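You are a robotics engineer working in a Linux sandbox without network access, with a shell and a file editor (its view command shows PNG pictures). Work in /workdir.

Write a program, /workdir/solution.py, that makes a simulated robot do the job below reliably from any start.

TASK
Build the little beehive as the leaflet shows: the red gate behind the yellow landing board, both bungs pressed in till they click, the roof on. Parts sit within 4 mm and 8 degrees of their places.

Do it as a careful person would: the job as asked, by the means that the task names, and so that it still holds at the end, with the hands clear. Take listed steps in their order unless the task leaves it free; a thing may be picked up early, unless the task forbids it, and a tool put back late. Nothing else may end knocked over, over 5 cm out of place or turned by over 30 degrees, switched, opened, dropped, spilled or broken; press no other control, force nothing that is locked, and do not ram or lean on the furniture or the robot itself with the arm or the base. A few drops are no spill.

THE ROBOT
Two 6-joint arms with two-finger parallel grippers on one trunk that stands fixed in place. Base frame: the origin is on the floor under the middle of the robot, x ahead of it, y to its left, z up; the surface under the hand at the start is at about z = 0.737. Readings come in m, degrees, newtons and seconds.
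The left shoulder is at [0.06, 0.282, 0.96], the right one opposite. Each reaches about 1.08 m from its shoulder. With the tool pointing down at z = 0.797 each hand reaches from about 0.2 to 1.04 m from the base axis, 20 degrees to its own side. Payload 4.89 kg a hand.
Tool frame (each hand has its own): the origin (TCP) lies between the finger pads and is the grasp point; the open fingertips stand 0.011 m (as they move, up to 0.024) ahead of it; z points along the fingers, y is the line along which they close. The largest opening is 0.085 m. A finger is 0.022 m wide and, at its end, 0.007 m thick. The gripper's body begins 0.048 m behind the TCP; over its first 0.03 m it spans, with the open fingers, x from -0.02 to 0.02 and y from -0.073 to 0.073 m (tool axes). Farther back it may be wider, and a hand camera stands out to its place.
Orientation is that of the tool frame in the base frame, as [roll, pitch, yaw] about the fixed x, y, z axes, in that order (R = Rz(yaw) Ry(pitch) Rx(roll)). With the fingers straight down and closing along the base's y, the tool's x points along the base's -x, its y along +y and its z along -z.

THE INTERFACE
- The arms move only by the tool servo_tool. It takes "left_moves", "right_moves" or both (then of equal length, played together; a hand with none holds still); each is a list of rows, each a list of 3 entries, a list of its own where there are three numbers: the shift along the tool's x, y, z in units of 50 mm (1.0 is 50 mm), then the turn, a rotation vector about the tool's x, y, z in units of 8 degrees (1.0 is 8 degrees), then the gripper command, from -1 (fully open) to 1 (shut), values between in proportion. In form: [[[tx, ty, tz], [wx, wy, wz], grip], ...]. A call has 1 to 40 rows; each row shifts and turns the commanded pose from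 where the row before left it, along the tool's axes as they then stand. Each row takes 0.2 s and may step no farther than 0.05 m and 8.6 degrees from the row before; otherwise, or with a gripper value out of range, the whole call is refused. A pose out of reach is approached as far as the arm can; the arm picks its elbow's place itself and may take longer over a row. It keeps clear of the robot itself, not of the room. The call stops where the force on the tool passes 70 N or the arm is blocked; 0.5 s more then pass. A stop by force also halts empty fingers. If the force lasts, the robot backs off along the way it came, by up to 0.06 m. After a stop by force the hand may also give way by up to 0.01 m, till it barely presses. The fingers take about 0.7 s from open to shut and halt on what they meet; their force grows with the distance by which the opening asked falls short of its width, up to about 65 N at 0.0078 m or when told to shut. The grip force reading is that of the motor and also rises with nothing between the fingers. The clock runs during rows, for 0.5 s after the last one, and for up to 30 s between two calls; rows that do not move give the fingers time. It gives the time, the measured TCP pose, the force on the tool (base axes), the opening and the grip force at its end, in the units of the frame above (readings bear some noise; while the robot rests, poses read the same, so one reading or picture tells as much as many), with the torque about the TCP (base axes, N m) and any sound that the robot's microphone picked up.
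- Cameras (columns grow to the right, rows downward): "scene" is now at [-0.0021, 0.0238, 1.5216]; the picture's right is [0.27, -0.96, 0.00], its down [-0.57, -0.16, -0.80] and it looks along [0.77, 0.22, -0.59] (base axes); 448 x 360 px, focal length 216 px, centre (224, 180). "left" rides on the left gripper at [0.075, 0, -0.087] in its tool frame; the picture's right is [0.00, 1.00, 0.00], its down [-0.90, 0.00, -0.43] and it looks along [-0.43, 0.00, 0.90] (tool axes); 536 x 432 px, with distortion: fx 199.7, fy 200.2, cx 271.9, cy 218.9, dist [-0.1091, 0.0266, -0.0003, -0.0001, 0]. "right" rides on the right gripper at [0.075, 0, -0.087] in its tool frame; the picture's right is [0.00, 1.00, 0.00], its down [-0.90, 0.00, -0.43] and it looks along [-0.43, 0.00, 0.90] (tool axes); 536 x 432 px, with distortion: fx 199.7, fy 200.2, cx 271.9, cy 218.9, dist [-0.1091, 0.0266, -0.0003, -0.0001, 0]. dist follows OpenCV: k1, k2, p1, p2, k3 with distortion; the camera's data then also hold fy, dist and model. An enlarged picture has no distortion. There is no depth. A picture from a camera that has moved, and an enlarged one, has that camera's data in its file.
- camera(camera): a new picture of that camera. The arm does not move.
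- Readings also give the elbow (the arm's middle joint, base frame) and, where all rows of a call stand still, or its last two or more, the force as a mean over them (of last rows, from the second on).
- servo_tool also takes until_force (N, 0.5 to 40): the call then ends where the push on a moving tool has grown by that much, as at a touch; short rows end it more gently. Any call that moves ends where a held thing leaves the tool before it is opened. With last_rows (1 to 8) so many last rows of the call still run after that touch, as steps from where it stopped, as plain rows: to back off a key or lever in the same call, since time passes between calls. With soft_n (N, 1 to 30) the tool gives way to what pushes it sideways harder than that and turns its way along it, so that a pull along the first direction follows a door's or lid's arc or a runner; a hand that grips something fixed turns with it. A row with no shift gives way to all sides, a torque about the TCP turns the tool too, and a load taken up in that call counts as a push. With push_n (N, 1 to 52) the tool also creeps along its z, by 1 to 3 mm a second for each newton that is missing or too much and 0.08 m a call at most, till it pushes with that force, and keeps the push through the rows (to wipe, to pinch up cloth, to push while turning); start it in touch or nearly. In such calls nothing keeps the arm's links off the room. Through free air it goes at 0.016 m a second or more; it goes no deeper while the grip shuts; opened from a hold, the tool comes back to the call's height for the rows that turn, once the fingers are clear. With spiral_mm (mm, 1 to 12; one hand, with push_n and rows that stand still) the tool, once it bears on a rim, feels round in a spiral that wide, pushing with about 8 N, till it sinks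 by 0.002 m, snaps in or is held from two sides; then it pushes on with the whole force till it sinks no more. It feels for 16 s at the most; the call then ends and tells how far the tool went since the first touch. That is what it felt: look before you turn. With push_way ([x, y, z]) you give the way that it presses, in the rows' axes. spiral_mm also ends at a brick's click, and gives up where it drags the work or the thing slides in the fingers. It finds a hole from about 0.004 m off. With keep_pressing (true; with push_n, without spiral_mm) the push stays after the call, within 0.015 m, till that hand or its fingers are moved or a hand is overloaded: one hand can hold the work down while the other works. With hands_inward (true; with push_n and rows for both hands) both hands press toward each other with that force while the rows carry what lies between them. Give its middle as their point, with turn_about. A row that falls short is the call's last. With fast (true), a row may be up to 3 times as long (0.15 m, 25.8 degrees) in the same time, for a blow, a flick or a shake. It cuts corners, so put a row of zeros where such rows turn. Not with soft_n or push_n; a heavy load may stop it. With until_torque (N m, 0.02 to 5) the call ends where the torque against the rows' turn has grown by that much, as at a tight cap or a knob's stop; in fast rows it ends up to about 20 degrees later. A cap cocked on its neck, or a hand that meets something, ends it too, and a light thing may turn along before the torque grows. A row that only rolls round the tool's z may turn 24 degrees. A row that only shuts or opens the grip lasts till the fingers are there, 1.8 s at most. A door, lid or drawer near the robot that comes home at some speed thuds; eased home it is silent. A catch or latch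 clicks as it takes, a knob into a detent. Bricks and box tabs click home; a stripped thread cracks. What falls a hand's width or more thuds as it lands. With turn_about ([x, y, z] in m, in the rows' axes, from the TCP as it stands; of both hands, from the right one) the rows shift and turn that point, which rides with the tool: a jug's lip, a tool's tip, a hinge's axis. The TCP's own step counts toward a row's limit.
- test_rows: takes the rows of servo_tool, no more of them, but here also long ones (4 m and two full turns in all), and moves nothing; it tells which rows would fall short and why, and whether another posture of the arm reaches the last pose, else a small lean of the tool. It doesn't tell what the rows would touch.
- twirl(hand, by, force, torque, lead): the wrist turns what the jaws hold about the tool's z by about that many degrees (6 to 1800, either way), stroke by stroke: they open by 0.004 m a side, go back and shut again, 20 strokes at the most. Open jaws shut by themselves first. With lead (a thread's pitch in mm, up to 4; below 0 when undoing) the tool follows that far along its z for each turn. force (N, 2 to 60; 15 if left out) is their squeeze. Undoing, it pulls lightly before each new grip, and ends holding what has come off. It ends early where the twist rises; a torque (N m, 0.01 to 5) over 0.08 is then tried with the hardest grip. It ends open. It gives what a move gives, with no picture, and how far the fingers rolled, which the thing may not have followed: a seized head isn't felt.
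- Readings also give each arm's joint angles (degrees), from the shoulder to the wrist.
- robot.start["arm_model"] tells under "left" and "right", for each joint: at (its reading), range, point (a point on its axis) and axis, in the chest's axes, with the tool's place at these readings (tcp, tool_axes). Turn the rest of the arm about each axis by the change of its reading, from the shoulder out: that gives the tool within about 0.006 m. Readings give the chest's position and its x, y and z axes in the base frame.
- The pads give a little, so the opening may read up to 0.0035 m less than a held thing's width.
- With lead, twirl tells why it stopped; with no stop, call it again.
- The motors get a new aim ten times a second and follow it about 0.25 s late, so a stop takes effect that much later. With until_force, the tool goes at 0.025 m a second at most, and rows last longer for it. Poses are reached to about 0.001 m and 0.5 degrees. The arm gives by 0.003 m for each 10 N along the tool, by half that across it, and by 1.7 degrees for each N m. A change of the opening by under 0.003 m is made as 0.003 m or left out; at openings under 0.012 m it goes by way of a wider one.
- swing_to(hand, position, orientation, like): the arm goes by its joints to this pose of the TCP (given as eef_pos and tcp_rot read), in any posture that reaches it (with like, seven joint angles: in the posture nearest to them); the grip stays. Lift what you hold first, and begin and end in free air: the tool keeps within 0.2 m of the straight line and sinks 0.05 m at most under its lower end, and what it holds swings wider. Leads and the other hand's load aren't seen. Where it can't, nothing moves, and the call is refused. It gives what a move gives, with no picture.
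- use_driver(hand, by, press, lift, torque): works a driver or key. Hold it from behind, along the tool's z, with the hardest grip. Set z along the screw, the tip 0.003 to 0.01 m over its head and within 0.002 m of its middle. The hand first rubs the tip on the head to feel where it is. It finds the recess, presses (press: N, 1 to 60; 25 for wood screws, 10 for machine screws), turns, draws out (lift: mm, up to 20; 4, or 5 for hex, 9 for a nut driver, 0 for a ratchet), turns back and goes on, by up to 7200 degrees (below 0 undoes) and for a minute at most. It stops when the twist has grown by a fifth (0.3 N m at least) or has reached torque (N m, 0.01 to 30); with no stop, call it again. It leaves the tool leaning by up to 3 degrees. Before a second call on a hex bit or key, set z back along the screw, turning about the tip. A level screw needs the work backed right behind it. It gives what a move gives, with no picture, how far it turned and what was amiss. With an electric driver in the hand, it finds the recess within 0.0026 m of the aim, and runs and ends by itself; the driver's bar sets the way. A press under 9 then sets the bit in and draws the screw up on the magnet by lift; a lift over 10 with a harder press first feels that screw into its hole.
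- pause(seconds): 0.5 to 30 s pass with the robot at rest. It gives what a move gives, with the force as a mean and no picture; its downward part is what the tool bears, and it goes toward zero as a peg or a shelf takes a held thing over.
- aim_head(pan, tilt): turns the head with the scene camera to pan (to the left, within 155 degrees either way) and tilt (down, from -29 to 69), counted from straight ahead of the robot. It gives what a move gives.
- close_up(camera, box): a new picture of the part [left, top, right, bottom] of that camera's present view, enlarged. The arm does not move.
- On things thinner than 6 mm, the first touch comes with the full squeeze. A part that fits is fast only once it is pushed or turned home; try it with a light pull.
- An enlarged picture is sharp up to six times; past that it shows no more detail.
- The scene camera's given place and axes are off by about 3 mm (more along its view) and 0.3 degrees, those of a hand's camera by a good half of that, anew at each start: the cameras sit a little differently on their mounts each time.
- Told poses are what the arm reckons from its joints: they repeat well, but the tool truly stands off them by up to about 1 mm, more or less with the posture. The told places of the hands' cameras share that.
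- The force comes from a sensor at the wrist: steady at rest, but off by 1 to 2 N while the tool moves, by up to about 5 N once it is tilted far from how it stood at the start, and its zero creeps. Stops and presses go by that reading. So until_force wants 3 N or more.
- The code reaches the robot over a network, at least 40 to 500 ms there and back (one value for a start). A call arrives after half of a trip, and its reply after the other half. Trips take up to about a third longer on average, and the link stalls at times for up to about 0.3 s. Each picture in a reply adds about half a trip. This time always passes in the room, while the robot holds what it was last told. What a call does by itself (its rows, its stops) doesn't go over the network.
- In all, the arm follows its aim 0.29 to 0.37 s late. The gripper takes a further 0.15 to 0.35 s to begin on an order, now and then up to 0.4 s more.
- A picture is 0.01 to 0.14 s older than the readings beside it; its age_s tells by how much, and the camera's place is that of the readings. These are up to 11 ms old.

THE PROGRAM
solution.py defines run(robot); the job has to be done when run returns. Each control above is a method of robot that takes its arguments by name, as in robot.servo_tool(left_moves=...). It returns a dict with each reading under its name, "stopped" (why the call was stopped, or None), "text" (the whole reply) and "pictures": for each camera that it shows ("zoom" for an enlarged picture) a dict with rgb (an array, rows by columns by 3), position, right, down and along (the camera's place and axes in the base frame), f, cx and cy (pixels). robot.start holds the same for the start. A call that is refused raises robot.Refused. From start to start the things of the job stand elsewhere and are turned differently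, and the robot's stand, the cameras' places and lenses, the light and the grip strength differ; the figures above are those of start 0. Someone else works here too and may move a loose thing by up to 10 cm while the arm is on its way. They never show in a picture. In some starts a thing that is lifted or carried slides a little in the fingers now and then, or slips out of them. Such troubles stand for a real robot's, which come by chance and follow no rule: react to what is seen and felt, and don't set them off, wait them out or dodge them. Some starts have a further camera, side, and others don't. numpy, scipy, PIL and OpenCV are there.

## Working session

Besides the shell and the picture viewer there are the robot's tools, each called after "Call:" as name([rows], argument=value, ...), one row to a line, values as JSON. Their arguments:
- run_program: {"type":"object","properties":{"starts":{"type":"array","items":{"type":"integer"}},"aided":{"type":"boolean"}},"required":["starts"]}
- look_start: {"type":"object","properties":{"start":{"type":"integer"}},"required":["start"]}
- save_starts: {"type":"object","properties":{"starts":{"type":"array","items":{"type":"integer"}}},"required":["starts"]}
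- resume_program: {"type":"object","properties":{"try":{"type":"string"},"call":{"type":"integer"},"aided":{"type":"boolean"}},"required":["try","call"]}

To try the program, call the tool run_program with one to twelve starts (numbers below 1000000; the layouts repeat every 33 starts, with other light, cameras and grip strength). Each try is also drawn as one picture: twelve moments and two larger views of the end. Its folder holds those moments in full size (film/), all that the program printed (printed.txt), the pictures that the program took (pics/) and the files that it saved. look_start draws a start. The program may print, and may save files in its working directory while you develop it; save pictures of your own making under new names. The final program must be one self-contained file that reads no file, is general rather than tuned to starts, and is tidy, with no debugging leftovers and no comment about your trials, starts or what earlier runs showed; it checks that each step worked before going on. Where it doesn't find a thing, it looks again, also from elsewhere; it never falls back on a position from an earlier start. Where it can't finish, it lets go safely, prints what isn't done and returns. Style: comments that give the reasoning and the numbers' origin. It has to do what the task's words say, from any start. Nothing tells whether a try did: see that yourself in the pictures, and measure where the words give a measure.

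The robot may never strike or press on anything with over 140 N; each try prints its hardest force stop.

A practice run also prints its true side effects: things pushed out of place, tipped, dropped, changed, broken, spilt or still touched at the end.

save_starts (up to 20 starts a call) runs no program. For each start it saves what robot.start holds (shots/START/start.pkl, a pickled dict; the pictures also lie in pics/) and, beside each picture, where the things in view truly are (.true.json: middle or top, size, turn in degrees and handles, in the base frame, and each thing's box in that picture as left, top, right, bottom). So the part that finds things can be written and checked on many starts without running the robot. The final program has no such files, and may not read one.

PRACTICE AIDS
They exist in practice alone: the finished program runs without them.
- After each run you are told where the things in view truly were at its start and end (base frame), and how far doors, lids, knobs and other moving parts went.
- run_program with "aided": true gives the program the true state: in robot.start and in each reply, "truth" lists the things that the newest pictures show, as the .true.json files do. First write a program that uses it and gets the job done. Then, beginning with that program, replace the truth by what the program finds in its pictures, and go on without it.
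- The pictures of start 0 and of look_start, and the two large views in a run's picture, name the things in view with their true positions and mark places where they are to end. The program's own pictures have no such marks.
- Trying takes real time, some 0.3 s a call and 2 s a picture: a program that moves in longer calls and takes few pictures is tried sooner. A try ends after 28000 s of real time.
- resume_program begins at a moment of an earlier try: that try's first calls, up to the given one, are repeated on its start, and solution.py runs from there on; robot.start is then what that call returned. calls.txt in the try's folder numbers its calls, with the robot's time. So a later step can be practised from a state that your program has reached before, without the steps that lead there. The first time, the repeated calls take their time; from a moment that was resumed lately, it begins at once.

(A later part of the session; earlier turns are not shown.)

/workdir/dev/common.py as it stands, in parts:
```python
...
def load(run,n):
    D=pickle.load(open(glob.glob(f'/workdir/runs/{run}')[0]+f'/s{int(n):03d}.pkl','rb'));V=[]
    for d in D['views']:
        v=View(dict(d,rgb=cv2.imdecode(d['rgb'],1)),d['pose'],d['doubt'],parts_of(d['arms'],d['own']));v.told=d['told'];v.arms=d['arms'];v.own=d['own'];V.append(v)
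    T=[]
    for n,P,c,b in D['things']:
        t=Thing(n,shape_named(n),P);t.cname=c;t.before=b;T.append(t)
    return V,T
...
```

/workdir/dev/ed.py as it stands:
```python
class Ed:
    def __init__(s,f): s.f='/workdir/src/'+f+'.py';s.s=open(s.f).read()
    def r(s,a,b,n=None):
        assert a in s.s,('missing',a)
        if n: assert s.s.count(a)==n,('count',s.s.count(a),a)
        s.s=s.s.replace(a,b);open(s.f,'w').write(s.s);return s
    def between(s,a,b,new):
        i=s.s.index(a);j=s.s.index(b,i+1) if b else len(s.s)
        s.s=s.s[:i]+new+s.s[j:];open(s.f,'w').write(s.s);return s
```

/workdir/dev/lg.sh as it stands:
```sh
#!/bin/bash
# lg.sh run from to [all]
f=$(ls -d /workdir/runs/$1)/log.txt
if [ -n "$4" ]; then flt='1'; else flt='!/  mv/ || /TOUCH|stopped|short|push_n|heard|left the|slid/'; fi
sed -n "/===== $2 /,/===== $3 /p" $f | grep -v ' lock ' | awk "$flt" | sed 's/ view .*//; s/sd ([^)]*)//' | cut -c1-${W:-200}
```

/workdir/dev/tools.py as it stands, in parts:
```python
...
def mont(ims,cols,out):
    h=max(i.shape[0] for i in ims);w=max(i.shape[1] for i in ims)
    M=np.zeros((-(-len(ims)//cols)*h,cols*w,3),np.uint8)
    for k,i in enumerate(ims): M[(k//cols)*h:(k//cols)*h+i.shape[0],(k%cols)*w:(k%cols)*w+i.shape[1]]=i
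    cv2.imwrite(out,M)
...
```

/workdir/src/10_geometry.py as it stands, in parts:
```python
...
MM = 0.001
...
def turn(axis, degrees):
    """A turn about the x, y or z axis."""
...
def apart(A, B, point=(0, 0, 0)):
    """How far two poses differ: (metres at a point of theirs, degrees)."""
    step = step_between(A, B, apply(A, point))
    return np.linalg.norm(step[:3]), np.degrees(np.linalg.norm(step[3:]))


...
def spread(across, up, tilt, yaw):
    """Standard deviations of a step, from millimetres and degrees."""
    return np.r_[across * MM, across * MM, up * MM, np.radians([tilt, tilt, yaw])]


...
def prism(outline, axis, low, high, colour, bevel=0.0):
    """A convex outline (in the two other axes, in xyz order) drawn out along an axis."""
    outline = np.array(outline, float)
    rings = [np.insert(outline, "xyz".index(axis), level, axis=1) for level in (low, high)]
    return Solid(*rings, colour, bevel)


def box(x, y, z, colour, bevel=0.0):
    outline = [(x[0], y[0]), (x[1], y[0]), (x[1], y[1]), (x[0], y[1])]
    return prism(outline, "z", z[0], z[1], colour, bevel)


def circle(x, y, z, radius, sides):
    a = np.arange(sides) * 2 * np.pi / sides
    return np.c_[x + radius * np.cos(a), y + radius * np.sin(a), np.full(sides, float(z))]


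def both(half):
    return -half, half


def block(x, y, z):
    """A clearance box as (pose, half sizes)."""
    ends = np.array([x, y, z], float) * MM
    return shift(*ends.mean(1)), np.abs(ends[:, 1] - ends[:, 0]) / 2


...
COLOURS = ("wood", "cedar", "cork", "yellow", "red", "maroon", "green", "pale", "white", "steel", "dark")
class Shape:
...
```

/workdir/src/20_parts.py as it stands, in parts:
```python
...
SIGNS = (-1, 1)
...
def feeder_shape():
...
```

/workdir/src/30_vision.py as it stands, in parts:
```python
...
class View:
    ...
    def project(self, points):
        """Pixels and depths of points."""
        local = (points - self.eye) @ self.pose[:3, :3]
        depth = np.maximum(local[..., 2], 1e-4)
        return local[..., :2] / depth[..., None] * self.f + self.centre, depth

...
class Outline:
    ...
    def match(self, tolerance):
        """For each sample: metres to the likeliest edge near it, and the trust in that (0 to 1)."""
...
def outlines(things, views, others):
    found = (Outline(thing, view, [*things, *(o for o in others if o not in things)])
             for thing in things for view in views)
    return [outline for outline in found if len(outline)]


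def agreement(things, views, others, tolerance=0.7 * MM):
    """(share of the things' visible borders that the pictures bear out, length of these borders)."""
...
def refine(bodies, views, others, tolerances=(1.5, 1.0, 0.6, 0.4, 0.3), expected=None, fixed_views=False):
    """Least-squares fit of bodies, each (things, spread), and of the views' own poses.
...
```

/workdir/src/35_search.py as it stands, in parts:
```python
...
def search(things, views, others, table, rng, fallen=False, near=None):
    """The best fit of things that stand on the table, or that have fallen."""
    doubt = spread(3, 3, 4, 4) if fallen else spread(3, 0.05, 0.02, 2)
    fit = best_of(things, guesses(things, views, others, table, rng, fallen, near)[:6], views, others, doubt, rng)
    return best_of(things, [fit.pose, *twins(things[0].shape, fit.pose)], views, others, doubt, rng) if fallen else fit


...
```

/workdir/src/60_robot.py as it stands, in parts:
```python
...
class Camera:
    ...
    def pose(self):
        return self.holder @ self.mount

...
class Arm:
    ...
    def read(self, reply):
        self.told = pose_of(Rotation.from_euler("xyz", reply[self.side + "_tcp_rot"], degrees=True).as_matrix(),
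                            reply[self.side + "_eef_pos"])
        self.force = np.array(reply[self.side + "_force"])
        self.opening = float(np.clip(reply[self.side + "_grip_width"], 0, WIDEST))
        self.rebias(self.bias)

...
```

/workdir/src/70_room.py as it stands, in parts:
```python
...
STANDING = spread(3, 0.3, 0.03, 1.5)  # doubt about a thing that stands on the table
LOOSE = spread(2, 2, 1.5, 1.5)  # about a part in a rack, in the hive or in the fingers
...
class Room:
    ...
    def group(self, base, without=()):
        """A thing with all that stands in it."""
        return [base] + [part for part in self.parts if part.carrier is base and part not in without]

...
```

```bash
cd /workdir && W=150 dev/lg.sh 016_start75 10 12 | grep -v "search\|lookouts"; echo; W=150 dev/lg.sh 016_start43 11 12
```

```text
[534|64] ===== 10 excluder
[534|64] route excluder 2.25 [('left', 'tcp 0 -17 11 z 0.0 0.7 -0.7 x 0 -1 -1')]
[540|65] snap 48 study excluder [0.95 0.69]  dpart (-0.4 -0.1 0.2 | 0.03 0.07 0.01) dbase (-0.1 -0.2 -0.2 | 0.01 -0.02 0.07)
[550|65]   mv l 10 {'until_force': 12} [ 854.8 -181.9  926.6] (0.1 0.1 -68.7 | -0.00 0.00 -0.00) F [ 2.   2.7 -2.9] w 0.0 stopped in row 5 (left hand)
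[550|65] SETBACK the excluder slipped out of the fingers
[555|66] find excluder False 0.81 fallen frame rack [ 871.29 -188.44  806.22] [0.01 0.   1.  ]
[555|66] snap 49 stock
[565|72] find excluder True 0.8 fallen frame rack [ 869.97 -185.83  809.67] [-0.01 -0.06  1.  ]
[565|72] snap 50 stock
[576|72] route excluder 2.99 [('left', 'tcp 0 -29 14 z 0.0 0.7 -0.7 x 0 -1 -1')]
[582|73] snap 51 study excluder [0.96 0.73]  dpart (-1.0 -0.1 0.1 | -0.08 0.08 -0.25) dbase (-0.2 0.1 -0.1 | 0.01 -0.02 -0.01)
[605|75] snap 52 study excluder [0.88 0.67]  dhold (-1.3 -0.5 -1.0 | 0.01 0.29 0.29) dbase (0.1 0.4 1.2 | 0.03 0.00 -0.21)
[610|77] snap 53 study excluder [0.89 0.65]  dhold (0.1 -0.0 0.2 | 0.07 0.12 0.01) dbase (0.2 0.5 1.1 | 0.02 -0.02 -0.02)
[610|78] off at entry (0.1 -0.4 0.6 | 0.12 0.00 0.07)
[620|78] lowered to 5.0 drop 5.500000000000003
[625|79] snap 54 study excluder [0.95 0.72]  dpart (3.3 -6.7 0.4 | -6.91 -0.78 -0.22) dbase (-0.7 -0.5 1.2 | -0.01 0.02 0.00)
[625|79] seated (-6.1 -5.1 -2.9 | -1.32 6.83 0.15)
[625|80] SETBACK the excluder does not sit right
[636|80] snap 55 stock
[641|82] snap 56 study excluder [0.89 0.72]  dpart (-4.7 -3.1 2.5 | -2.45 1.47 0.23) dbase (0.6 -0.8 1.1 | 0.03 -0.02 -0.03)
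[641|82] seated (-8.9 0.0 -1.9 | -0.05 9.42 0.51)
[641|82] SETBACK no arm can bring the excluder to its place
[648|82] snap 57 stock
[653|85] snap 58 study excluder [0.93 0.73]  dpart (-0.3 2.2 2.0 | 3.02 -0.04 -0.12) dbase (0.0 -0.2 1.0 | 0.09 -0.02 0.05)
[653|85] seated (-6.5 0.5 -1.1 | 0.18 6.51 0.35)
[653|86] SETBACK no arm can bring the excluder to its place
[661|86] snap 59 stock
[666|89] snap 60 study excluder [0.93 0.73]  dpart (-0.4 2.6 1.4 | 3.05 0.05 0.19) dbase (-0.2 0.2 1.0 | 0.09 -0.04 0.01)
[666|89] seated (-4.1 0.9 -0.9 | 0.48 3.56 0.55)
[666|89] ===== 11 feeder
[666|89] route feeder 2.12 [('left', 'tcp 0 -32 13 z 0.0 0.7 -0.7 x 0 -1 -1')]
[672|89] snap 61 study feeder [0.67 0.83]  dpart (5.4 -0.9 -10.6 | 1.06 3.40 -0.29) dbase (-2.0 -0.4 -0.8 | 0.00 -0.02 -0.74)
[690|92] snap 62 study feeder [0.54 0.67]  dhold (1.7 1.6 -8.7 | 0.68 -0.81 -1.32) dbase (-1.4 -1.1 1.4 | 0.06 0.00 -0.17)
[698|96] snap 63 study feeder [0.56 0.71]  dhold (1.3 -0.0 -6.3 | -0.49 -2.45 -0.70) dbase (-0.2 -0.2 1.6 | 0.04 0.05 -0.01)
[704|99] snap 64 study feeder [0.54 0.72]  dhold (0.1 -0.3 -0.1 | -0.71 -0.26 0.63) dbase (0.1 0.1 1.3 | 0.04 0.03 -0.06)
[710|99] off at entry (-0.2 0.1 0.7 | 0.05 -0.04 0.09)
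[717|99]   mv l 34 {'until_force': 5} [860.9 240.9 889.6] (0.1 0.2 8.4 | -0.09 -0.09 0.03) F [ 2.7  2.5 -1.2] w 33.9 stopped in row 33 (left hand): TO
[717|99] lowered to 19.9 drop 11.500000000000002
[719|99]   mv l 6 {'until_force': 5} [860.7 241.  889.5] (-0.2 0.1 8.3 | -0.17 -0.18 -0.03) F [ 3.   2.5 -1.5] w 33.9 stopped in row 5 (left hand): TO
[719|99] lowered to 19.8 drop 11.500000000000002
[722|103] snap 65 study feeder [0.55 0.72]  dhold (-0.0 -0.0 0.1 | -0.03 0.11 -0.04) dbase (-0.2 -0.1 1.4 | 0.04 0.03 -0.02)
[728|103] off at entry (-0.1 0.2 0.2 | 0.20 -0.19 0.08)
[734|103]   mv l 31 {'until_force': 5} [860.4 241.1 889.2] (-0.1 0.2 7.9 | -0.07 0.01 -0.07) F [ 3.   3.  -1.1] w 33.9 stopped in row 30 (left hand): 
[734|103] lowered to 19.4 drop 11.500000000000002
[736|103]   mv l 6 {'until_force': 5} [860.3 241.1 889.2] (-0.1 0.0 7.9 | 0.00 0.00 -0.00) F [ 3.4  3.  -0.7] w 33.9 stopped in row 5 (left hand): TOU
[736|103] lowered to 19.4 drop 11.500000000000002
[739|106] snap 66 study feeder [0.54 0.72]  dhold (-0.0 -0.1 0.0 | -0.24 0.01 0.06) dbase (-0.0 -0.1 1.4 | 0.04 0.03 -0.00)
[745|107] off at entry (0.4 -0.2 -0.3 | 0.22 0.04 0.21)
[751|107]   mv l 30 {'until_force': 5} [859.4 240.4 889.3] (-0.5 0.3 8.0 | -0.07 0.01 -0.07) F [ 2.6  2.5 -1.2] w 33.9 stopped in row 30 (left hand): 
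[751|107] lowered to 19.5 drop 11.500000000000002
[753|107]   mv l 6 {'until_force': 10} [859.3 240.5 889.2] (-0.1 0.1 7.9 | -0.24 -0.17 0.00) F [ 2.5  2.6 -1.3] w 33.9 stopped in row 6 (left hand): T
[753|107] lowered to 19.4 drop 11.500000000000002
[757|110] snap 67 study feeder [0.53 0.73]  dhold (0.0 -0.0 0.0 | -0.01 0.06 -0.02) dbase (0.1 -0.1 1.4 | 0.03 0.03 -0.02)
[762|110] off at entry (-0.0 -0.5 -0.3 | -0.24 0.14 0.21)
[769|110]   mv l 30 {'until_force': 5} [859.8 240.3 889.7] (-0.7 0.1 8.3 | -0.00 -0.00 -0.00) F [ 3.1  3.1 -1.3] w 33.9 stopped in row 29 (left hand):
[769|110] lowered to 19.8 drop 11.500000000000002
[771|110]   mv l 6 {'until_force': 10} [859.6 240.4 889.5] (-0.3 0.1 8.1 | -0.27 -0.37 0.00) F [ 3.   3.2 -0.8] w 33.9 stopped in row 6 (left hand): T
[771|110] lowered to 19.6 drop 11.500000000000002
[773|110] lowered to 19.5 drop 11.500000000000002
[778|110] SETBACK the feeder does not go in
[783|111] snap 68 stock
[783|111] route feeder 8.05 [('left', 'tcp 1 -20 4 z 0.0 0.7 -0.7 x -0 -1 -1'), ('right', 'tcp 0 38 5 z 0.0 -0.3 -1.0 x 0 1 -0'), ('left', 'tcp 0 -19 
[793|111] snap 69 study feeder [0.79]  dhold (-0.1 -1.2 1.3 | 0.62 0.73 1.32)
[809|111] route feeder 4.47 [('right', 'tcp -0 38 5 z 0.0 -0.3 -1.0 x 0 1 -0'), ('left', 'tcp 0 -19 15 z 0.0 0.5 -0.9 x 0 -1 -1')]
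[815|112] snap 70 study feeder [0.78]  dhold (0.6 -0.1 -0.4 | -0.10 0.12 -0.50)
[844|115] snap 71 study feeder [0.6  0.73]  dhold (2.7 -1.7 -0.0 | -1.01 -0.42 0.60) dbase (0.1 -0.3 1.4 | 0.05 0.02 0.10)
[850|119] snap 72 study feeder [0.61 0.74]  dhold (-0.1 0.5 0.1 | 0.14 0.14 -0.18) dbase (0.4 -0.2 1.3 | 0.03 0.00 -0.09)
[850|119] off at entry (0.0 -0.3 0.2 | 0.04 -0.11 -0.00)
[861|119] lowered to 12.0 drop 11.500000000000002
[865|120] snap 73 study feeder [0.89 0.75]  dpart (-0.5 0.1 1.3 | 0.09 0.19 -0.41) dbase (-0.5 1.0 1.5 | 0.01 0.06 0.08)
[865|120] seated (-0.1 -0.6 -1.4 | 0.13 -0.03 -0.31)
[865|120] ===== 12 crown board

[489|64] ===== 11 feeder
[489|64] route feeder 2.0 [('right', 'tcp 0 -16 13 z 0.0 0.7 -0.7 x 0 -1 -1')]
[495|64] snap 49 study feeder [0.58 0.93]  dpart (1.2 -0.6 -0.9 | -0.54 -0.05 -0.00) dbase (0.4 -0.1 -0.2 | -0.01 -0.05 -0.00)
[512|66] search feeder [(0.58, 0.19), (0.57, 0.19), (0.57, 0.19), (0.58, 0.19)]
[512|66] snap 50 study feeder [0.66 0.82]  dhold (-1.1 -0.6 1.0 | 0.31 1.15 0.90) dbase (-0.9 -1.3 0.8 | 0.03 0.03 -0.56)
[516|68] search feeder [(0.58, 0.19), (0.57, 0.18), (0.57, 0.18), (0.55, 0.17)]
[516|68] snap 51 study feeder [0.64 0.82]  dhold (-0.3 -0.1 0.1 | -0.14 0.26 0.19) dbase (-0.1 -0.8 0.8 | 0.03 0.03 -0.08)
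[520|68] off at entry (-0.1 0.5 0.2 | -0.06 0.09 0.16)
[526|68]   mv r 31 {'until_force': 5} [786.5 218.8 906.6] (-0.1 -0.3 17.9 | 0.28 0.10 -0.01) F [ 3.  -0.5 -3.3] w 33.9 stopped in row 25 (right hand):
[526|68] lowered to 29.4 drop 11.500000000000002
[527|68]   mv r 8 {'until_force': 5} [786.5 218.7 907. ] (-0.0 0.1 18.3 | -0.48 -0.09 -0.01) F [ 3.   0.2 -3. ] w 33.9 stopped in row 2 (right hand): 
[527|68] lowered to 29.8 drop 11.500000000000002
[533|70] search feeder [(0.54, 0.3), (0.55, 0.31), (0.54, 0.3), (0.51, 0.27)]
[533|71] snap 52 study feeder [0.64 0.83]  dhold (0.5 -0.8 -2.8 | 1.18 -0.63 0.78) dbase (0.5 0.9 0.2 | 0.02 0.03 0.21)
[538|71] off at entry (-0.3 0.1 0.5 | 0.06 0.12 -0.27)
[545|71] lowered to 11.5 drop 11.500000000000002
[549|71] lookouts [0.55] 0.95
[549|72] snap 53 study feeder [0.68 0.89]  dpart (-0.6 0.0 6.1 | -0.76 1.66 0.22) dbase (-0.1 0.6 0.9 | 0.04 -0.00 0.25)
[549|72] seated (-0.8 1.0 5.6 | 1.61 0.87 0.19)
[566|73]   mv l 7 {'push_n': 10} [804.4 219.8 862.5] (0.4 -0.1 -29.1 | -0.00 0.00 -0.00) F [ 0.1 -0.5  0.5] w 0.0  
[569|73] lookouts [0.78] 0.99
[569|74] snap 54 study feeder [0.83 0.83]  dpart (1.1 3.0 5.5 | 1.16 -3.10 2.07) dbase (1.4 0.6 -0.0 | 0.07 -0.02 -0.02)
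[569|74] seated (1.7 1.0 10.9 | -1.46 -0.28 2.27)
[569|74] SETBACK the feeder does not sit right
[574|74] snap 55 stock
[574|74] lookouts [0.81] 0.99
[578|76] snap 56 study feeder [0.77 0.88]  dpart (0.5 -0.5 -0.2 | 0.09 -0.27 0.36) dbase (-0.3 -1.2 0.6 | 0.10 -0.03 0.03)
[578|76] seated (2.4 0.2 10.0 | -1.69 -0.27 2.60)
[578|76] route feeder 1.9 [('left', 'tcp 0 16 14 z 0.0 -0.0 -1.0 x 0 1 -0')]
[582|77] snap 57 study feeder [0.84 0.82]  dpart (-0.1 1.1 1.1 | 1.51 0.06 -0.04) dbase (-0.2 0.1 0.8 | 0.05 -0.01 -0.02)
[601|79] search feeder [(0.62, 0.56), (0.62, 0.57), (0.62, 0.56), (0.63, 0.57)]
[601|80] snap 58 study feeder [0.75 0.82]  dhold (0.0 0.3 0.6 | 1.41 -0.64 -0.22) dbase (-0.5 -1.0 1.0 | 0.06 -0.02 -0.13)
[606|82] search feeder [(0.61, 0.56), (0.61, 0.55), (0.6, 0.53), (0.62, 0.56)]
[606|83] snap 59 study feeder [0.69 0.82]  dhold (0.0 0.0 0.4 | 0.05 0.02 0.05) dbase (-0.0 -0.4 1.0 | 0.05 -0.01 -0.11)
[610|83] off at entry (0.3 0.3 -0.2 | 0.03 0.31 -0.16)
[618|83] lowered to 11.3 drop 10.000000000000002
[621|83] lookouts [0.72] 0.92
[621|84] snap 60 study feeder [0.84 0.84]  dpart (-0.9 -0.1 0.6 | -0.70 0.37 0.21) dbase (-0.1 0.9 0.6 | 0.00 -0.03 -0.04)
[621|85] seated (-1.0 0.9 -0.8 | 0.38 0.77 0.49)
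[621|85] ===== 12 crown board
```

```bash
cd /workdir && cat dev/sv.py; python3 dev/sv.py 4 400 016_start75:61:feeder 016_start75:62:feeder 016_start43:49:feeder 016_start43:51:feeder
```

```text
exec(open('/workdir/dev/common.py').read())
# sv.py cols size run:n[:name|x,y,z[:radius]] ... all views of a snap round a point (default: middle of the last view), wire of named loose thing
ims=[]
for a in sys.argv[3:]:
    run,n,*o=a.split(':');V,T=load(run,n);G=[]
    z=[t for t in T if t.name=='leaflet'][0].pose[2,3]
    if o and o[0] and o[0][0].isalpha():
        G=[t for t in T if t.name.startswith(o[0])];G=[t for t in G if t.cname in(None,'left','right')] or G;c=G[0].middle
    elif o and o[0]:c=np.array([float(x) for x in o[0].split(',')])
    else:c=V[0].on_level([V[0].width/2,V[0].height/2],z+.06)
    r=float(o[1]) if len(o)>1 else .16
    ims+=[wire(v,G,c,int(v.f*r/np.linalg.norm(v.eye-c)),int(sys.argv[2])) for v in V]
mont(ims,int(sys.argv[1]),'/workdir/tmp/m.png')
```

View /workdir/tmp/m.png

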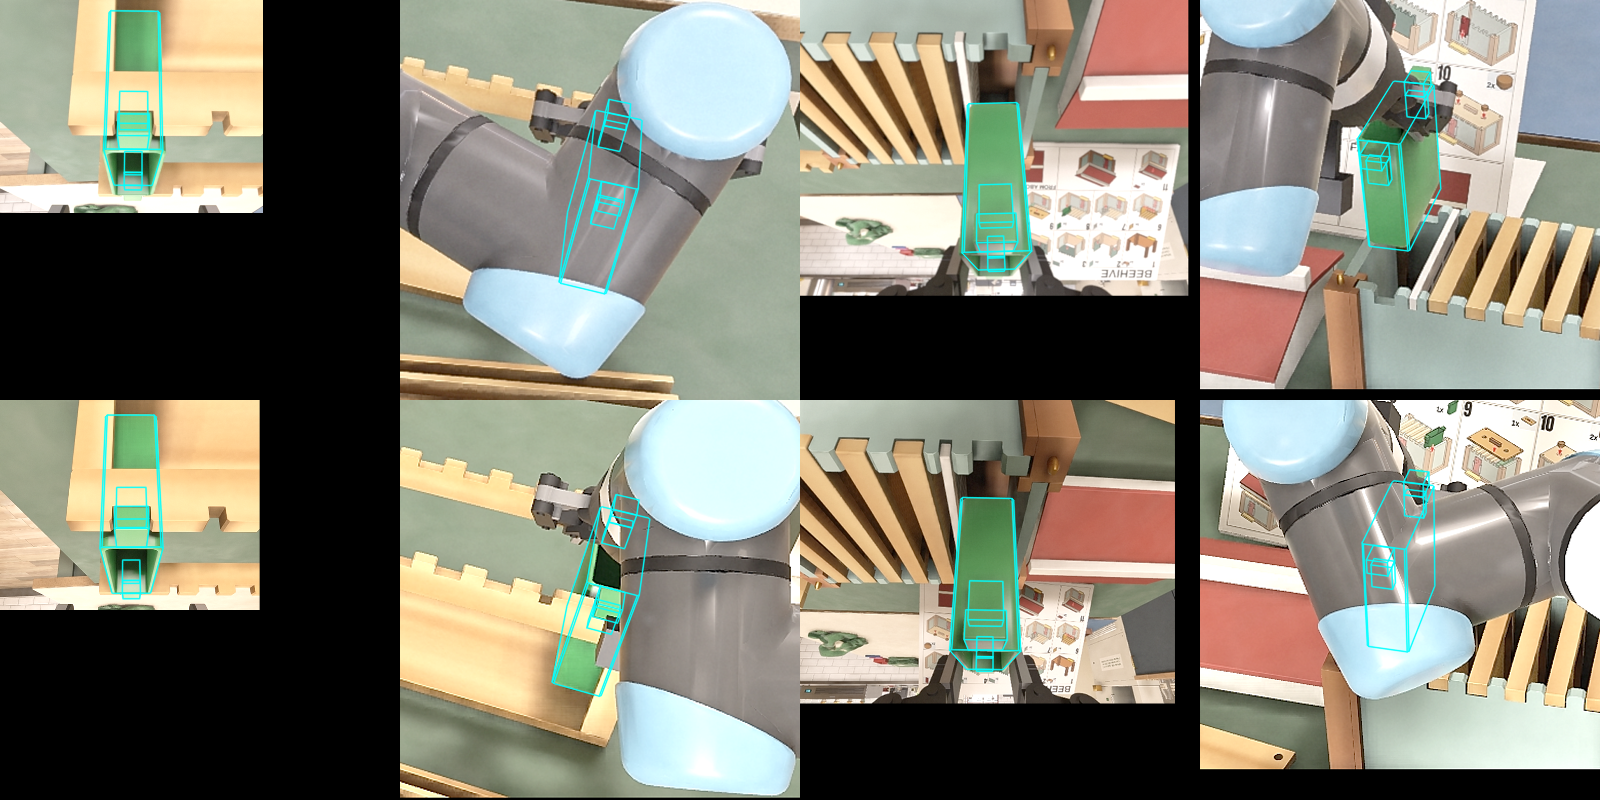

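```bash
cd /workdir && sed -n 110,283p src/30_vision.py; cat > dev/st.py <<'EOF'
import re,glob,sys,numpy as np,collections
np.set_printoptions(precision=1,suppress=True,linewidth=200)
D=collections.defaultdict(list)
for f in [f for a in sys.argv[1:] for f in glob.glob(f'/workdir/runs/{a}*/log.txt')]:
    k=0
    for l in open(f):
        if '=====' in l:k=0
        m=re.search(r'study (.*?) \[(.*?)\] sd \((.*?)\) (d\w+) \((.*?)\)',l)
        if m:
            n=lambda s:[float(x) for x in s.replace('|','').split()]
            kind='pick' if k==0 else 'hold' if m[4]=='dhold' else 'seat';k+=1
            D[m[1],kind].append([n(m[2])[0],n(m[2])[-1]]+n(m[5]))
for k in sorted(D):
    A=np.array(D[k]);print(k[0][:8],k[1],len(A),'sh %.2f/%.2f base %.2f'%(A[:,0].min(),np.median(A[:,0]),A[:,1].min()),'p80',np.percentile(abs(A[:,2:]),80,axis=0),'max',abs(A[:,2:]).max(0))
EOF
python3 dev/st.py 016
```

```text
        face_a, face_b = dots(shape.normals_a, to_eye), dots(shape.normals_b, to_eye)
        border = (face_a > 0) != (face_b > 0)
        crease = np.minimum(face_a, face_b) > 0.12  # a face seen flatter than this merges with the border
        wanted = np.choose(shape.kinds, [border | crease, border, np.maximum(face_a, face_b) > 0.12, face_a > 0.3])
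        index = np.flatnonzero(wanted)
        index = index[view.inside(view.project(apply(thing.pose, shape.points[index]))[0], 4)]
        outward = unit(shape.normals_a + shape.normals_b)
        lifted = shape.points + 0.3 * MM * (to_eye + outward * (shape.kinds != JOINT)[:, None])
        index = index[~shape.hides(eye, lifted[index])]
        for other in [*others, *view.robot_parts]:
            if other is not thing and other.pose is not None and len(index):
                back = inverse(other.pose)
                index = index[~other.shape.hides(apply(back, view.eye), apply(back @ thing.pose, lifted[index]))]
        kinds, outward, tangents = shape.kinds[index], outward[index], shape.tangents[index]
        sideways = unit(np.cross(tangents, to_eye[index]))
        away = np.where((kinds == RIM)[:, None], shape.normals_b[index], outward)
        sideways *= np.where(dots(sideways, away) < 0, -1, 1)[:, None]
        # A rounded edge shows where the line of sight grazes the rounding.
        bevels = np.where(kinds == SHARP, shape.bevels[index], 0.0)[:, None]
        grazed = np.where(border[index, None], sideways, outward)
        points = shape.points[index] + bevels * (grazed - np.sqrt(2) * outward)

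        self.thing, self.view, self.index = thing, view, index
        self.border = (border[index] & (kinds != JOINT)) | (kinds == RIM)
        self.colours, self.lengths = shape.colours[index], shape.lengths[index]
        self.weights = np.where(self.border, 1.0, np.where(bevels[:, 0] > 0, 0.1, 0.5))
        self.points = apply(thing.pose, points)
        self.pixels, depth = view.project(self.points)
        # The picture of an edge is the plane through the eye and the edge.
        plane = sideways @ R.T
        across = (plane @ view.pose[:3, :3])[:, :2]
        self.normals = unit(across)
        self.scale = view.f / depth / np.maximum(np.linalg.norm(across, axis=1), 1e-6)  # pixels a metre
        self.plane = plane

    def __len__(self):
        return len(self.index)

    def rates(self, pivot):
        """Metres that each sample moves across its edge for a step about the pivot."""
        return np.c_[self.plane, np.cross(self.points - pivot, self.plane)]

    def probe(self, reach):
        """Edge strength (0 to 1) and raw slope at offsets across each edge, out to `reach` pixels."""
        count = int(reach / self.STEP) + 6
        offsets = np.arange(-count, count + 1) * self.STEP
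        grid = self.pixels[:, None] + offsets[None, :, None] * self.normals[:, None]
        along = 1.5 * (self.normals[:, ::-1] * [1, -1])[:, None]
        left, middle, right = (sample(self.view.tones, grid + k * along) for k in (-1, 0, 1))
        slope = np.linalg.norm(np.gradient((left + middle + right) / 3, self.STEP, axis=1), axis=2)
        aslant = np.linalg.norm(right - left, axis=2) / 3  # large where an edge runs another way
        clean = np.maximum(slope - 1.5 * aslant, 0)
        strength = clean ** 2 / (clean ** 2 + 0.3 ** 2)  # grain gives slopes of about 0.1
        within = sample(self.view.rgb, grid - 2.0 * self.normals[:, None])
        for colour in np.unique(self.colours[self.border]):
            rows = self.border & (self.colours == colour)
            strength[rows] *= 0.15 + 0.85 * likeness(within[rows], COLOURS[colour])
        return offsets, strength * self.view.inside(grid, 1), slope

    def match(self, tolerance):
        """For each sample: metres to the likeliest edge near it, and the trust in that (0 to 1)."""
        width = np.maximum(tolerance * self.scale, 0.7)[:, None]
        offsets, strength, slope = self.probe(min(3 * width.max(), 40))
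        before, here, after = slope[:, :-2], slope[:, 1:-1], slope[:, 2:]
        peak = (here > before) & (here >= after)
        # Sharpening leaves a faint echo on both sides of a strong edge.
        peak &= here > 0.4 * ndimage.maximum_filter1d(slope, 13, axis=1)[:, 1:-1]
        place = offsets[1:-1] + self.STEP * 0.5 * (before - after) / np.minimum(before - 2 * here + after, -1e-6)
        trust = np.where(peak, strength[:, 1:-1] * np.exp(-0.5 * np.minimum((place / width) ** 2, 50)), 0)
        rows, best = np.arange(len(self)), trust.argmax(1)
        trust = trust[rows, best]
        return np.where(trust > 0, place[rows, best], 0) / self.scale, trust


def outlines(things, views, others):
    found = (Outline(thing, view, [*things, *(o for o in others if o not in things)])
             for thing in things for view in views)
    return [outline for outline in found if len(outline)]


def agreement(things, views, others, tolerance=0.7 * MM):
    """(share of the things' visible borders that the pictures bear out, length of these borders)."""
    seen = total = 0.0
    for outline in outlines(things, views, others):
        lengths = outline.lengths * outline.border
        seen += lengths @ ramp(outline.match(tolerance)[1], 0.1, 0.4)
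        total += lengths.sum()
    return seen / max(total, 1e-9), total


def move_things(things, motion):
    for thing in things:
        thing.pose = motion @ thing.pose


def put(things, pose):
    """Move things as one body so that the first has this pose."""
    move_things(things, pose @ inverse(things[0].pose))


def align(things, views, others, doubt, rng):
    """Shift things as one body to where their edges suit the pictures best.

    This is a random search that narrows down, so that it is not caught by the
    nearest of several parallel edges as a plain fit would be.
    """
    found = outlines(things, views, others)
    if not found:
        return
    pivot = things[0].middle
    rates = np.vstack([o.rates(pivot) for o in found]) * doubt
    weights = np.concatenate([o.weights for o in found])
    reach = 2.5 * np.percentile(np.linalg.norm(rates, axis=1), 90) + MM
    cells = np.linspace(-reach, reach, 161)
    cell = cells[1] - cells[0]
    table = []
    for o in found:
        offsets, strength, _ = o.probe(min(reach * o.scale.max(), 120))
        strength = ndimage.maximum_filter1d(strength, 1 + int(cell * np.median(o.scale) / o.STEP), axis=1)
        columns = np.rint((cells * o.scale[:, None] - offsets[0]) / o.STEP).astype(int)
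        table.append(np.take_along_axis(strength, np.clip(columns, 0, len(offsets) - 1), axis=1))
    table = np.vstack(table)
    rows = rng.permutation(len(table))[:500]
    table, rates, weights = table[rows], rates[rows] / cell, weights[rows] / weights[rows].sum()
    steps = np.vstack([np.zeros(6), rng.normal(size=(1500, 6))])
    for width in (0.3, 0.2, 0.13, 0.08, 0.05, 0.03):
        blur = max(width * 32, 0.4 * MM / cell)  # 32 cells are one standard deviation
        kernel = -0.5 * (np.arange(-int(3 * blur), int(3 * blur) + 1) / blur) ** 2
        soft = np.exp(ndimage.grey_dilation(np.log(table + 1e-3), structure=kernel[None]))
        soft[:, [0, -1]] = 0
        columns = np.clip(np.rint(steps @ rates.T + 80).astype(int), 0, 160)
        scores = soft[np.arange(len(soft)), columns] @ weights - 0.003 * (steps ** 2).sum(1)
        best = steps[np.argsort(-scores)[:40]]
        steps = np.vstack([best, np.repeat(best, 20, 0) + width * rng.normal(size=(800, 6))])
    move_things(things, nudge(best[0] * doubt, pivot))


def align_view(view, things, others, millimetres, rng):
    """Shift a view, rather than the things, to where they suit it best."""
    before = things[0].pose
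    align(things, [view], others, spread(millimetres, millimetres, 0.01, 0.01), rng)
    move_things([*things, view], before @ inverse(things[0].pose))


def refine(bodies, views, others, tolerances=(1.5, 1.0, 0.6, 0.4, 0.3), expected=None, fixed_views=False):
    """Least-squares fit of bodies, each (things, spread), and of the views' own poses.

    The spreads hold each body near its `expected` pose (by default the present
    one). Tolerances are in millimetres. Returns the covariance of the bodies' steps.
    """
    rigs = list({id(v.doubt): [w for w in views if w.doubt is v.doubt] for v in views}.values())
    groups = [things for things, _ in bodies] + rigs
    doubts = np.concatenate([doubt for _, doubt in bodies] + [rig[0].doubt * (1e-3 if fixed_views else 1) for rig in rigs])
    priors = list(expected or [things[0].pose for things, _ in bodies])
    priors += [rig[0].pose if fixed_views else rig[0].told for rig in rigs]
    everything = list(dict.fromkeys([*others, *(t for things, _ in bodies for t in things)]))
    for tolerance in tolerances:
        pivots = [things[0].middle for things, _ in bodies] + [rig[0].eye.copy() for rig in rigs]
        normal = np.diag(doubts ** -2.0)
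        pull = np.concatenate([step_between(g[0].pose, prior, pivot)
                               for g, prior, pivot in zip(groups, priors, pivots)]) / doubts ** 2
        for (i, (things, _)), (j, rig) in itertools.product(enumerate(bodies), enumerate(rigs, len(bodies))):
            slots = np.r_[6 * i:6 * i + 6, 6 * j:6 * j + 6]
            for o in outlines(things, rig, everything):
                miss, trust = o.match(tolerance * MM)
                # An edge is found to about 0.4 pixels, and the shapes are right to about 0.2 mm.
                weights = trust * o.weights / ((0.4 / o.scale) ** 2 + (0.2 * MM) ** 2)
                rates = np.c_[o.rates(pivots[i]), -o.rates(pivots[j])]
                normal[np.ix_(slots, slots)] += rates.T @ (rates * weights[:, None])
                pull[slots] += rates.T @ (weights * miss)
        steps = np.linalg.solve(normal, pull).reshape(-1, 6)
        for group, step, pivot in zip(groups, steps, pivots):
            move_things(group, nudge(step, pivot))
    return np.linalg.inv(normal)[:6 * len(bodies), :6 * len(bodies)]
bung hold 48 sh 0.75/0.85 base 0.74 p80 [0.6 0.5 0.9 1.2 1.6 0.7] max [1.7 1.1 1.6 2.8 3.  1.8]
bung pick 24 sh 0.00/0.98 base 0.00 p80 [1.3 0.8 0.7 0.5 0.5 1.1] max [1.5 1.2 1.2 0.9 1.2 2. ]
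bung seat 49 sh 0.75/0.92 base 0.71 p80 [0.6 0.4 6.5 1.6 2.9 1.2] max [1.2 0.7 7.5 2.5 6.5 2.4]
crown bo hold 24 sh 0.82/0.95 base 0.74 p80 [0.3 0.1 0.3 0.2 0.2 0.1] max [0.6 0.5 1.1 0.4 0.3 0.1]
crown bo pick 12 sh 0.88/0.94 base 0.88 p80 [0.7 0.4 0.3 0.1 0.1 0. ] max [0.9 0.4 0.5 0.2 0.1 0.1]
crown bo seat 12 sh 0.88/0.95 base 0.80 p80 [0.6 0.4 0.6 0.1 0.1 0.2] max [1.2 0.7 0.8 0.1 0.1 0.4]
end wall hold 53 sh 0.80/0.92 base 0.18 p80 [0.4 0.1 0.6 0.1 0.3 0.2] max [1.4 0.7 5.7 0.4 1.2 1. ]
end wall pick 21 sh 0.68/0.89 base 0.86 p80 [0.5 0.4 0.3 0.2 0.1 0.1] max [0.8 0.9 0.4 0.4 0.2 0.2]
end wall seat 27 sh 0.84/0.96 base 0.82 p80 [0.9 0.6 0.6 0.3 0.4 0.2] max [2.5 1.4 1.4 0.5 1.2 0.4]
excluder hold 24 sh 0.83/0.91 base 0.64 p80 [0.8 0.1 1.  0.1 0.3 0.1] max [1.4 0.5 1.8 0.3 0.5 0.3]
excluder pick 12 sh 0.79/0.90 base 0.69 p80 [0.6 0.3 0.5 0.1 0.1 0.1] max [0.9 0.4 0.6 0.1 0.2 0.1]
excluder seat 16 sh 0.89/0.96 base 0.72 p80 [1.9 3.1 2.  3.  0.8 0.2] max [4.7 6.7 2.8 6.9 1.5 0.2]
feeder hold 40 sh 0.53/0.68 base 0.67 p80 [1.1 0.5 1.6 0.9 0.7 0.6] max [2.7 1.7 8.7 1.4 2.5 1.4]
feeder pick 12 sh 0.58/0.77 base 0.77 p80 [0.8 0.9 0.6 0.9 0.8 0.1] max [ 5.4  0.9 10.6  1.1  3.4  0.3]
feeder seat 16 sh 0.68/0.88 base 0.73 p80 [1.1 1.1 1.1 0.9 0.5 0.4] max [2.5 3.  6.1 1.5 3.1 2.1]
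frame hold 125 sh 0.77/0.89 base 0.63 p80 [0.4 0.1 0.5 0.2 0.3 0.1] max [3.1 0.3 5.3 0.6 1.4 0.4]
frame pick 60 sh 0.76/0.93 base 0.76 p80 [0.5 0.4 0.2 0.2 0.2 0.1] max [0.9 1.  0.6 0.3 0.5 0.5]
frame seat 61 sh 0.81/0.93 base 0.56 p80 [1.4 1.1 0.8 0.4 0.3 0.2] max [2.6 2.  1.4 1.4 1.4 0.6]
gate hold 31 sh 0.79/0.92 base 0.82 p80 [0.8 0.5 0.8 0.5 0.4 0.6] max [1.3 1.  5.5 1.  1.  1. ]
gate pick 12 sh 0.88/0.94 base 0.89 p80 [1.4 0.3 0.5 0.5 1.1 1.3] max [2.1 0.6 0.5 0.5 1.3 4.2]
gate seat 13 sh 0.80/0.89 base 0.84 p80 [0.7 0.9 1.3 0.3 0.9 0.5] max [2.6 1.4 1.5 1.1 1.2 0.7]
hive flo pick 3 sh 0.89/0.93 base 0.89 p80 [0.2 0.3 0.5 0.  0.1 0. ] max [0.2 0.4 0.5 0.  0.2 0. ]
hive flo seat 3 sh 0.90/0.92 base 0.90 p80 [0.6 0.7 1.  0.2 0.2 0.3] max [0.9 0.8 1.3 0.3 0.2 0.3]
numbered hold 24 sh 0.81/0.89 base 0.83 p80 [0.5 0.1 0.2 0.2 0.1 0.1] max [1.4 0.2 0.8 0.6 0.4 0.2]
numbered pick 12 sh 0.81/0.86 base 0.88 p80 [0.3 0.3 0.3 0.1 0.1 0. ] max [0.5 0.5 0.5 0.1 0.1 0.1]
numbered seat 12 sh 0.78/0.86 base 0.82 p80 [0.9 1.  0.4 0.1 0.3 0.1] max [1.  1.2 0.6 0.1 1.6 0.2]
plain lo hold 26 sh 0.74/0.88 base 0.78 p80 [0.4 0.1 0.6 0.2 0.3 0.1] max [1.3 0.3 5.4 0.6 3.8 0.2]
plain lo pick 12 sh 0.86/0.92 base 0.84 p80 [0.3 0.3 0.1 0.1 0.1 0.1] max [0.3 0.8 0.4 0.1 0.2 0.1]
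plain lo seat 12 sh 0.86/0.91 base 0.79 p80 [0.8 1.  0.3 0.1 0.1 0.2] max [2.  1.6 0.5 0.1 0.2 0.4]
roof hold 28 sh 0.81/0.88 base 0.77 p80 [1.  0.1 0.3 0.1 0.2 0.1] max [4.6 0.3 1.6 0.3 0.7 0.1]
roof pick 12 sh 0.83/0.91 base 0.83 p80 [0.6 1.2 1.8 0.3 0.5 0.4] max [0.9 2.1 1.8 0.3 0.5 0.5]
roof seat 13 sh 0.82/0.93 base 0.72 p80 [1.4 0.5 1.2 0.3 0.5 0.2] max [2.3 0.7 1.9 0.3 0.6 0.5]
```

```bash
cd /workdir && cat > tmp/q.py <<'EOF'
exec(open('/workdir/dev/common.py').read())
ims=[]
for run,n,i,r in (('016_start43',51,0,.055),('016_start75',64,0,.055),('016_start75',64,1,.075),('016_start43',60,0,.075)):
    V,T=load(run,n);f=[t for t in T if t.name=='feeder'][0];v=V[i]
    px=v.project(f.corners)[0];c=((px.min(0)+px.max(0))/2).astype(int);R=int((px.max(0)-px.min(0)).max()/2)+8
    im=cv2.copyMakeBorder(v.rgb[:,:,::-1].astype(np.uint8),R,R,R,R,0)[c[1]:c[1]+2*R,c[0]:c[0]+2*R];k=420/(2*R)
    im=cv2.resize(im,(420,420),interpolation=cv2.INTER_CUBIC);raw=im.copy()
    for o in outlines([f],[v],T):
        m,tr=o.match(.0007)
        for p,b,t in zip(o.pixels,o.border,tr):
            if b:cv2.circle(im,tuple(((p-c+R+.5)*k).astype(int).tolist()),1,(255,255,0) if t>.25 else (255,0,255),-1)
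    ims+=[raw,im];print(agreement([f],[v],T))
mont(ims[::2]+ims[1::2],4,'/workdir/tmp/m.png')
EOF
python3 tmp/q.py
```

```text
(np.float64(0.6398104734176905), np.float64(0.5682815584327243))
(np.float64(0.5019740264348688), np.float64(0.5682815584327243))
(np.float64(0.6139062289985525), np.float64(0.506454047612422))
(np.float64(0.827606123752798), np.float64(0.416218354973938))
```

View /workdir/tmp/m.png

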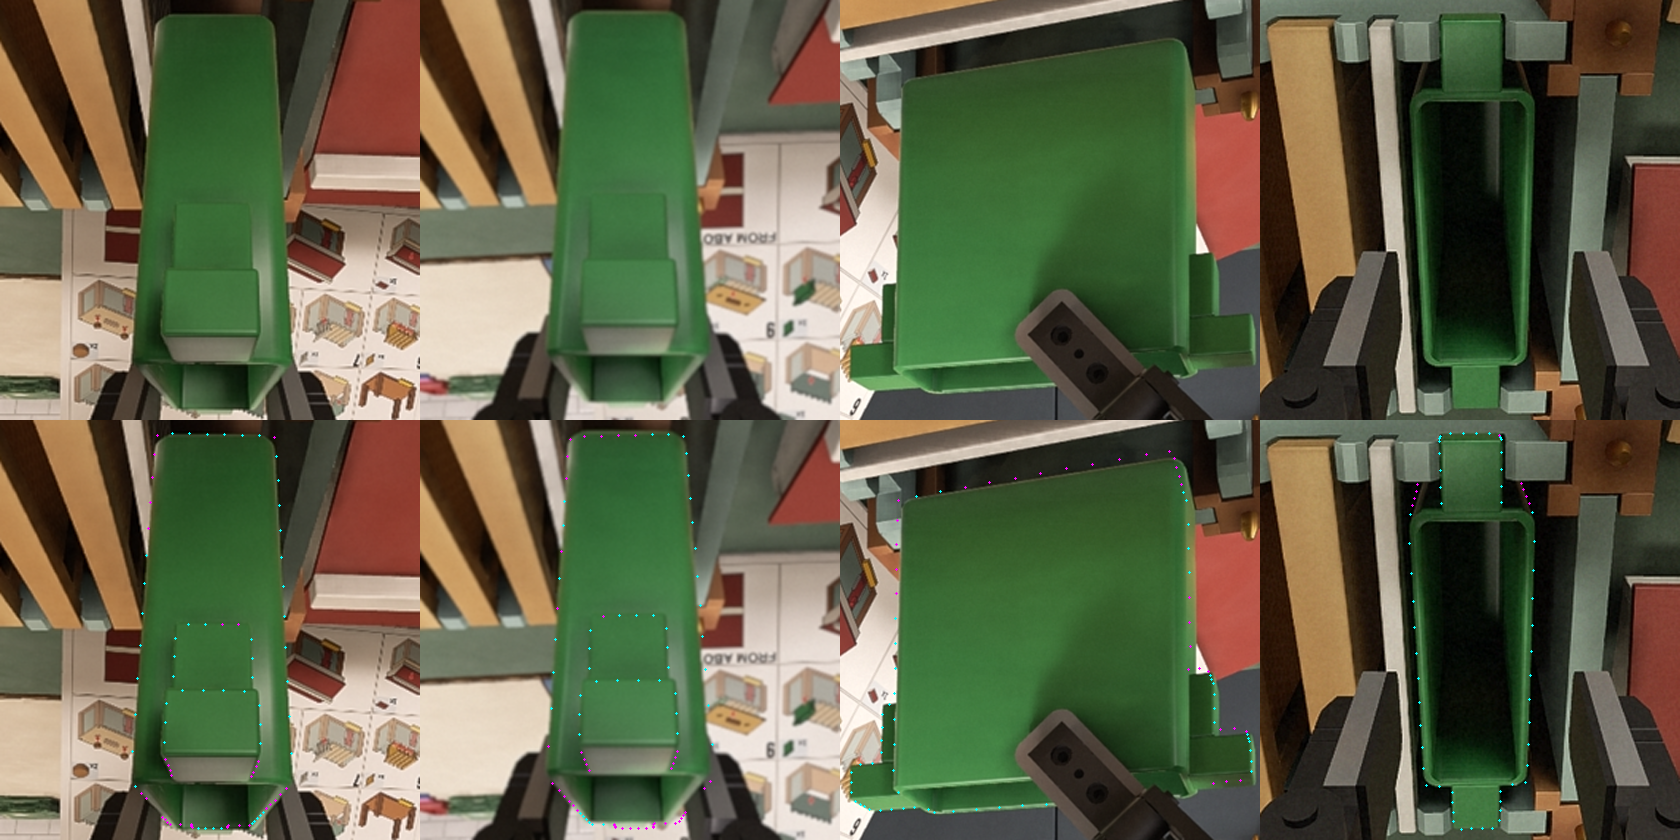

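```bash
cd /workdir && grep -n "def box" -A12 src/10_geometry.py | head -40; cat > tmp/q.py <<'EOF'
exec(open('/workdir/dev/common.py').read())
import re
S=[]
for f in sorted(glob.glob('/workdir/runs/016*/log.txt')):
    ns=[int(m[1]) for m in re.finditer(r'snap (\d+) study feeder',open(f).read())]
    run=f.split('/')[-2]
    if run.endswith('75'):ns=[69,70,71,73]
    for n in ns[:2]+ns[3:4]+(ns[2:3] if run.endswith('75') else []):
        V,T=load(run,n);fd=[t for t in T if t.name=='feeder'][0]
        T=[t for t in T if t is fd or np.linalg.norm(t.middle-fd.middle)<.16];S.append((V,T,fd,fd.pose))
print(len(S))
_l=likeness
def likeness(rgb,c):return .45+.55*_l(rgb,c) if c=='green' else _l(rgb,c)
def shp(p):
    t,l,h,r,lw,ll,lh,bl,bh=p;c=.586*r
    half=[(t,-l+c),(t,l-c),(t-c,l),(c-t,l)]
    s=[prism(half+[(-x,-y) for x,y in half],'z',-8,0,'green'),box(both(t),both(l),(-h,-8),'green',r)]
    for j in SIGNS:s+=[box(both(lw),(j*l,j*ll),(-lh,0),'green',.5),box(both(lw),(j*l,j*bl),(-bh,-lh),'green',.5)]
    return Shape(s,[block(both(17),both(46),(-98,0))])
def ev(sh,keep=False):
    R=[]
    for i,(V,T,fd,P) in enumerate(S):
        fd.shape=sh;fd.pose=P;refine([([fd],LOOSE)],V,T,(.8,.4),fixed_views=True);R.append(agreement([fd],V,T,.3*MM)[0])
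        if keep:S[i]=(V,T,fd,fd.pose)
    return np.mean(R)
print('old',ev(feeder_shape()))
p=np.array([17,46,98,3.5,8,65.5,12,54.5,32.]);b=ev(shp(p),1);print(b,flush=True)
for st in (.6,.3):
    for i in range(len(p)):
        for d in (st,-st):
            ok=False
            while True:
                q=p.copy();q[i]+=d;e=ev(shp(q))
                if e>b+.001:p,b,ok=q,e,True
                else:break
            if ok:break
    b=ev(shp(p),1);print(p,b,flush=True)
EOF
OMP_NUM_THREADS=1 timeout 560 python3 tmp/q.py
```

```text
138:def box(x, y, z, colour, bevel=0.0):
139-    outline = [(x[0], y[0]), (x[1], y[0]), (x[1], y[1]), (x[0], y[1])]
140-    return prism(outline, "z", z[0], z[1], colour, bevel)
141-
142-
143-def circle(x, y, z, radius, sides):
144-    a = np.arange(sides) * 2 * np.pi / sides
145-    return np.c_[x + radius * np.cos(a), y + radius * np.sin(a), np.full(sides, float(z))]
146-
147-
148-def both(half):
149-    return -half, half
150-
37
old 0.738801897579059
0.75806072493009
[17.  46.6 98.6  4.1  8.  65.5 12.  54.5 31.4] 0.7909174512958461
[16.7 46.9 98.6  3.8  8.  65.5 11.7 54.5 31.4] 0.8040229194985046
```

```bash
cd /workdir && cat > tmp/e7.py <<'EOF'
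import sys; sys.path.insert(0,'/workdir/dev')
from ed import Ed
p=Ed('20_parts')
p.between('''def feeder_shape():''','''def crown_shape''','''def feeder_shape():
    rim = [(16.9, -44.7), (16.9, 44.7), (14.6, 47), (-14.6, 47)]
    solids = [prism(rim + [(-x, -y) for x, y in rim], "z", -8, 0, "green"), box(both(16.9), both(47), (-98.5, -8), "green", 4)]
    for j in SIGNS:
        solids += [box(both(8), (j * 47, j * 65.5), (-12, 0), "green", 0.5),
                   box(both(8), (j * 47, j * 54.5), (-31.6, -12), "green", 0.5)]
    return Shape(solids, [block(both(17), both(47), (-98, 0)), block(both(8), both(65.5), (-12, 0)),
                          block(both(8), both(54.5), (-32, -12))])


''')
v=Ed('30_vision')
v.r('''            strength[rows] *= 0.15 + 0.85 * likeness(within[rows], COLOURS[colour])
''','''            least = 0.5 if COLOURS[colour] == "green" else 0.15  # the glossy feeder mirrors the room along its borders
            strength[rows] *= least + (1 - least) * likeness(within[rows], COLOURS[colour])
''')
r=Ed('70_room')
r.r('''LOOSE = spread(2, 2, 1.5, 1.5)  # about a part in a rack, in the hive or in the fingers
''','''RACKED = spread(1, 0.3, 0.4, 0.4)  # about a part in its rack
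LOOSE = spread(2, 2, 1.5, 1.5)  # about any other part
''')
r.r('''        bodies = [(self.group(part), LOOSE)] + ([(self.group(base, [part]), STANDING)] if base else [])
''','''        bodies = [(self.group(part), LOOSE if part.handled or not base else RACKED)]
        bodies += [(self.group(base, [part]), STANDING)] if base else []
''')
r.r('''        self.fallen = False  # whether it may lie anyhow
''','''        self.handled = False  # whether it has been in the fingers
        self.fallen = False  # whether it may lie anyhow
''')
r.between('''        if self.name == "bung":  # it is round''','''        return np.hypot(*off[:2])''','''        if self.name == "bung":  # it is round
            angle = np.degrees(np.arccos(min(self.pose[2, 2], 1)))
        elif self.hangs and self.pose[2, 2] > 0.9:  # below its bar, which is all that shows, it hangs plumb
            angle = np.degrees(np.arccos(min(abs(self.pose[:3, 1] @ seat[:3, 1]), 1)))
        else:
            angle = min(apart(seat @ turn("z", a), self.pose)[1] for a in self.kind.turns)
''')
r.r('''    def seat(self):''','''    @property
    def hangs(self):
        return len(self.anchors) > 1

    def seat(self):''')
b=Ed('60_robot')
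b.r("        part.carrier, part.pose = self, self.pose @ self.hold\n","        part.carrier, part.pose, part.handled = self, self.pose @ self.hold, True\n")
Ed('90_job').r("if sits and len(part.anchors) > 1:","if sits and part.hangs:")
EOF
python3 tmp/e7.py; cat > tmp/q.py <<'EOF'
exec(open('/workdir/dev/common.py').read())
import re
for f in sorted(glob.glob('/workdir/runs/01[46]*/log.txt')):
    run=f.split('/')[-2]
    L=[(float(m[3]),int(m[1]),m[2]) for m in re.finditer(r'snap (\d+) study (.*?) \[[\d.]+ +([\d.]+) *\]',open(f).read())]
    for s,n,name in sorted(L)[:2]:
        if s>.7:continue
        V,T=load(run,n);fl=[t for t in T if t.name=='hive floor'];W=[t for t in T if t.cname=='hive floor' and 'wall' in t.name];F=[t for t in T if t.cname=='hive floor' and t not in W]
        print(run,n,name,s,[[round(float(x),2) for x in agreement(g,V,T)] for g in (fl,W,F)])
EOF
OMP_NUM_THREADS=1 python3 tmp/q.py
```

```text
016_start47 7 end wall 0.18 [[0.18, 3.64], [0.0, 0.0], [0.0, 0.0]]
016_start69 34 frame 0.56 [[0.63, 1.38], [0.81, 1.79], [0.71, 1.48]]
016_start69 39 frame 0.6 [[0.8, 2.04], [0.9, 1.51], [0.38, 1.64]]
016_start75 53 excluder 0.65 [[0.79, 1.93], [0.82, 1.55], [0.57, 3.47]]
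016_start75 52 excluder 0.67 [[0.74, 2.07], [0.84, 1.79], [0.61, 3.57]]
```

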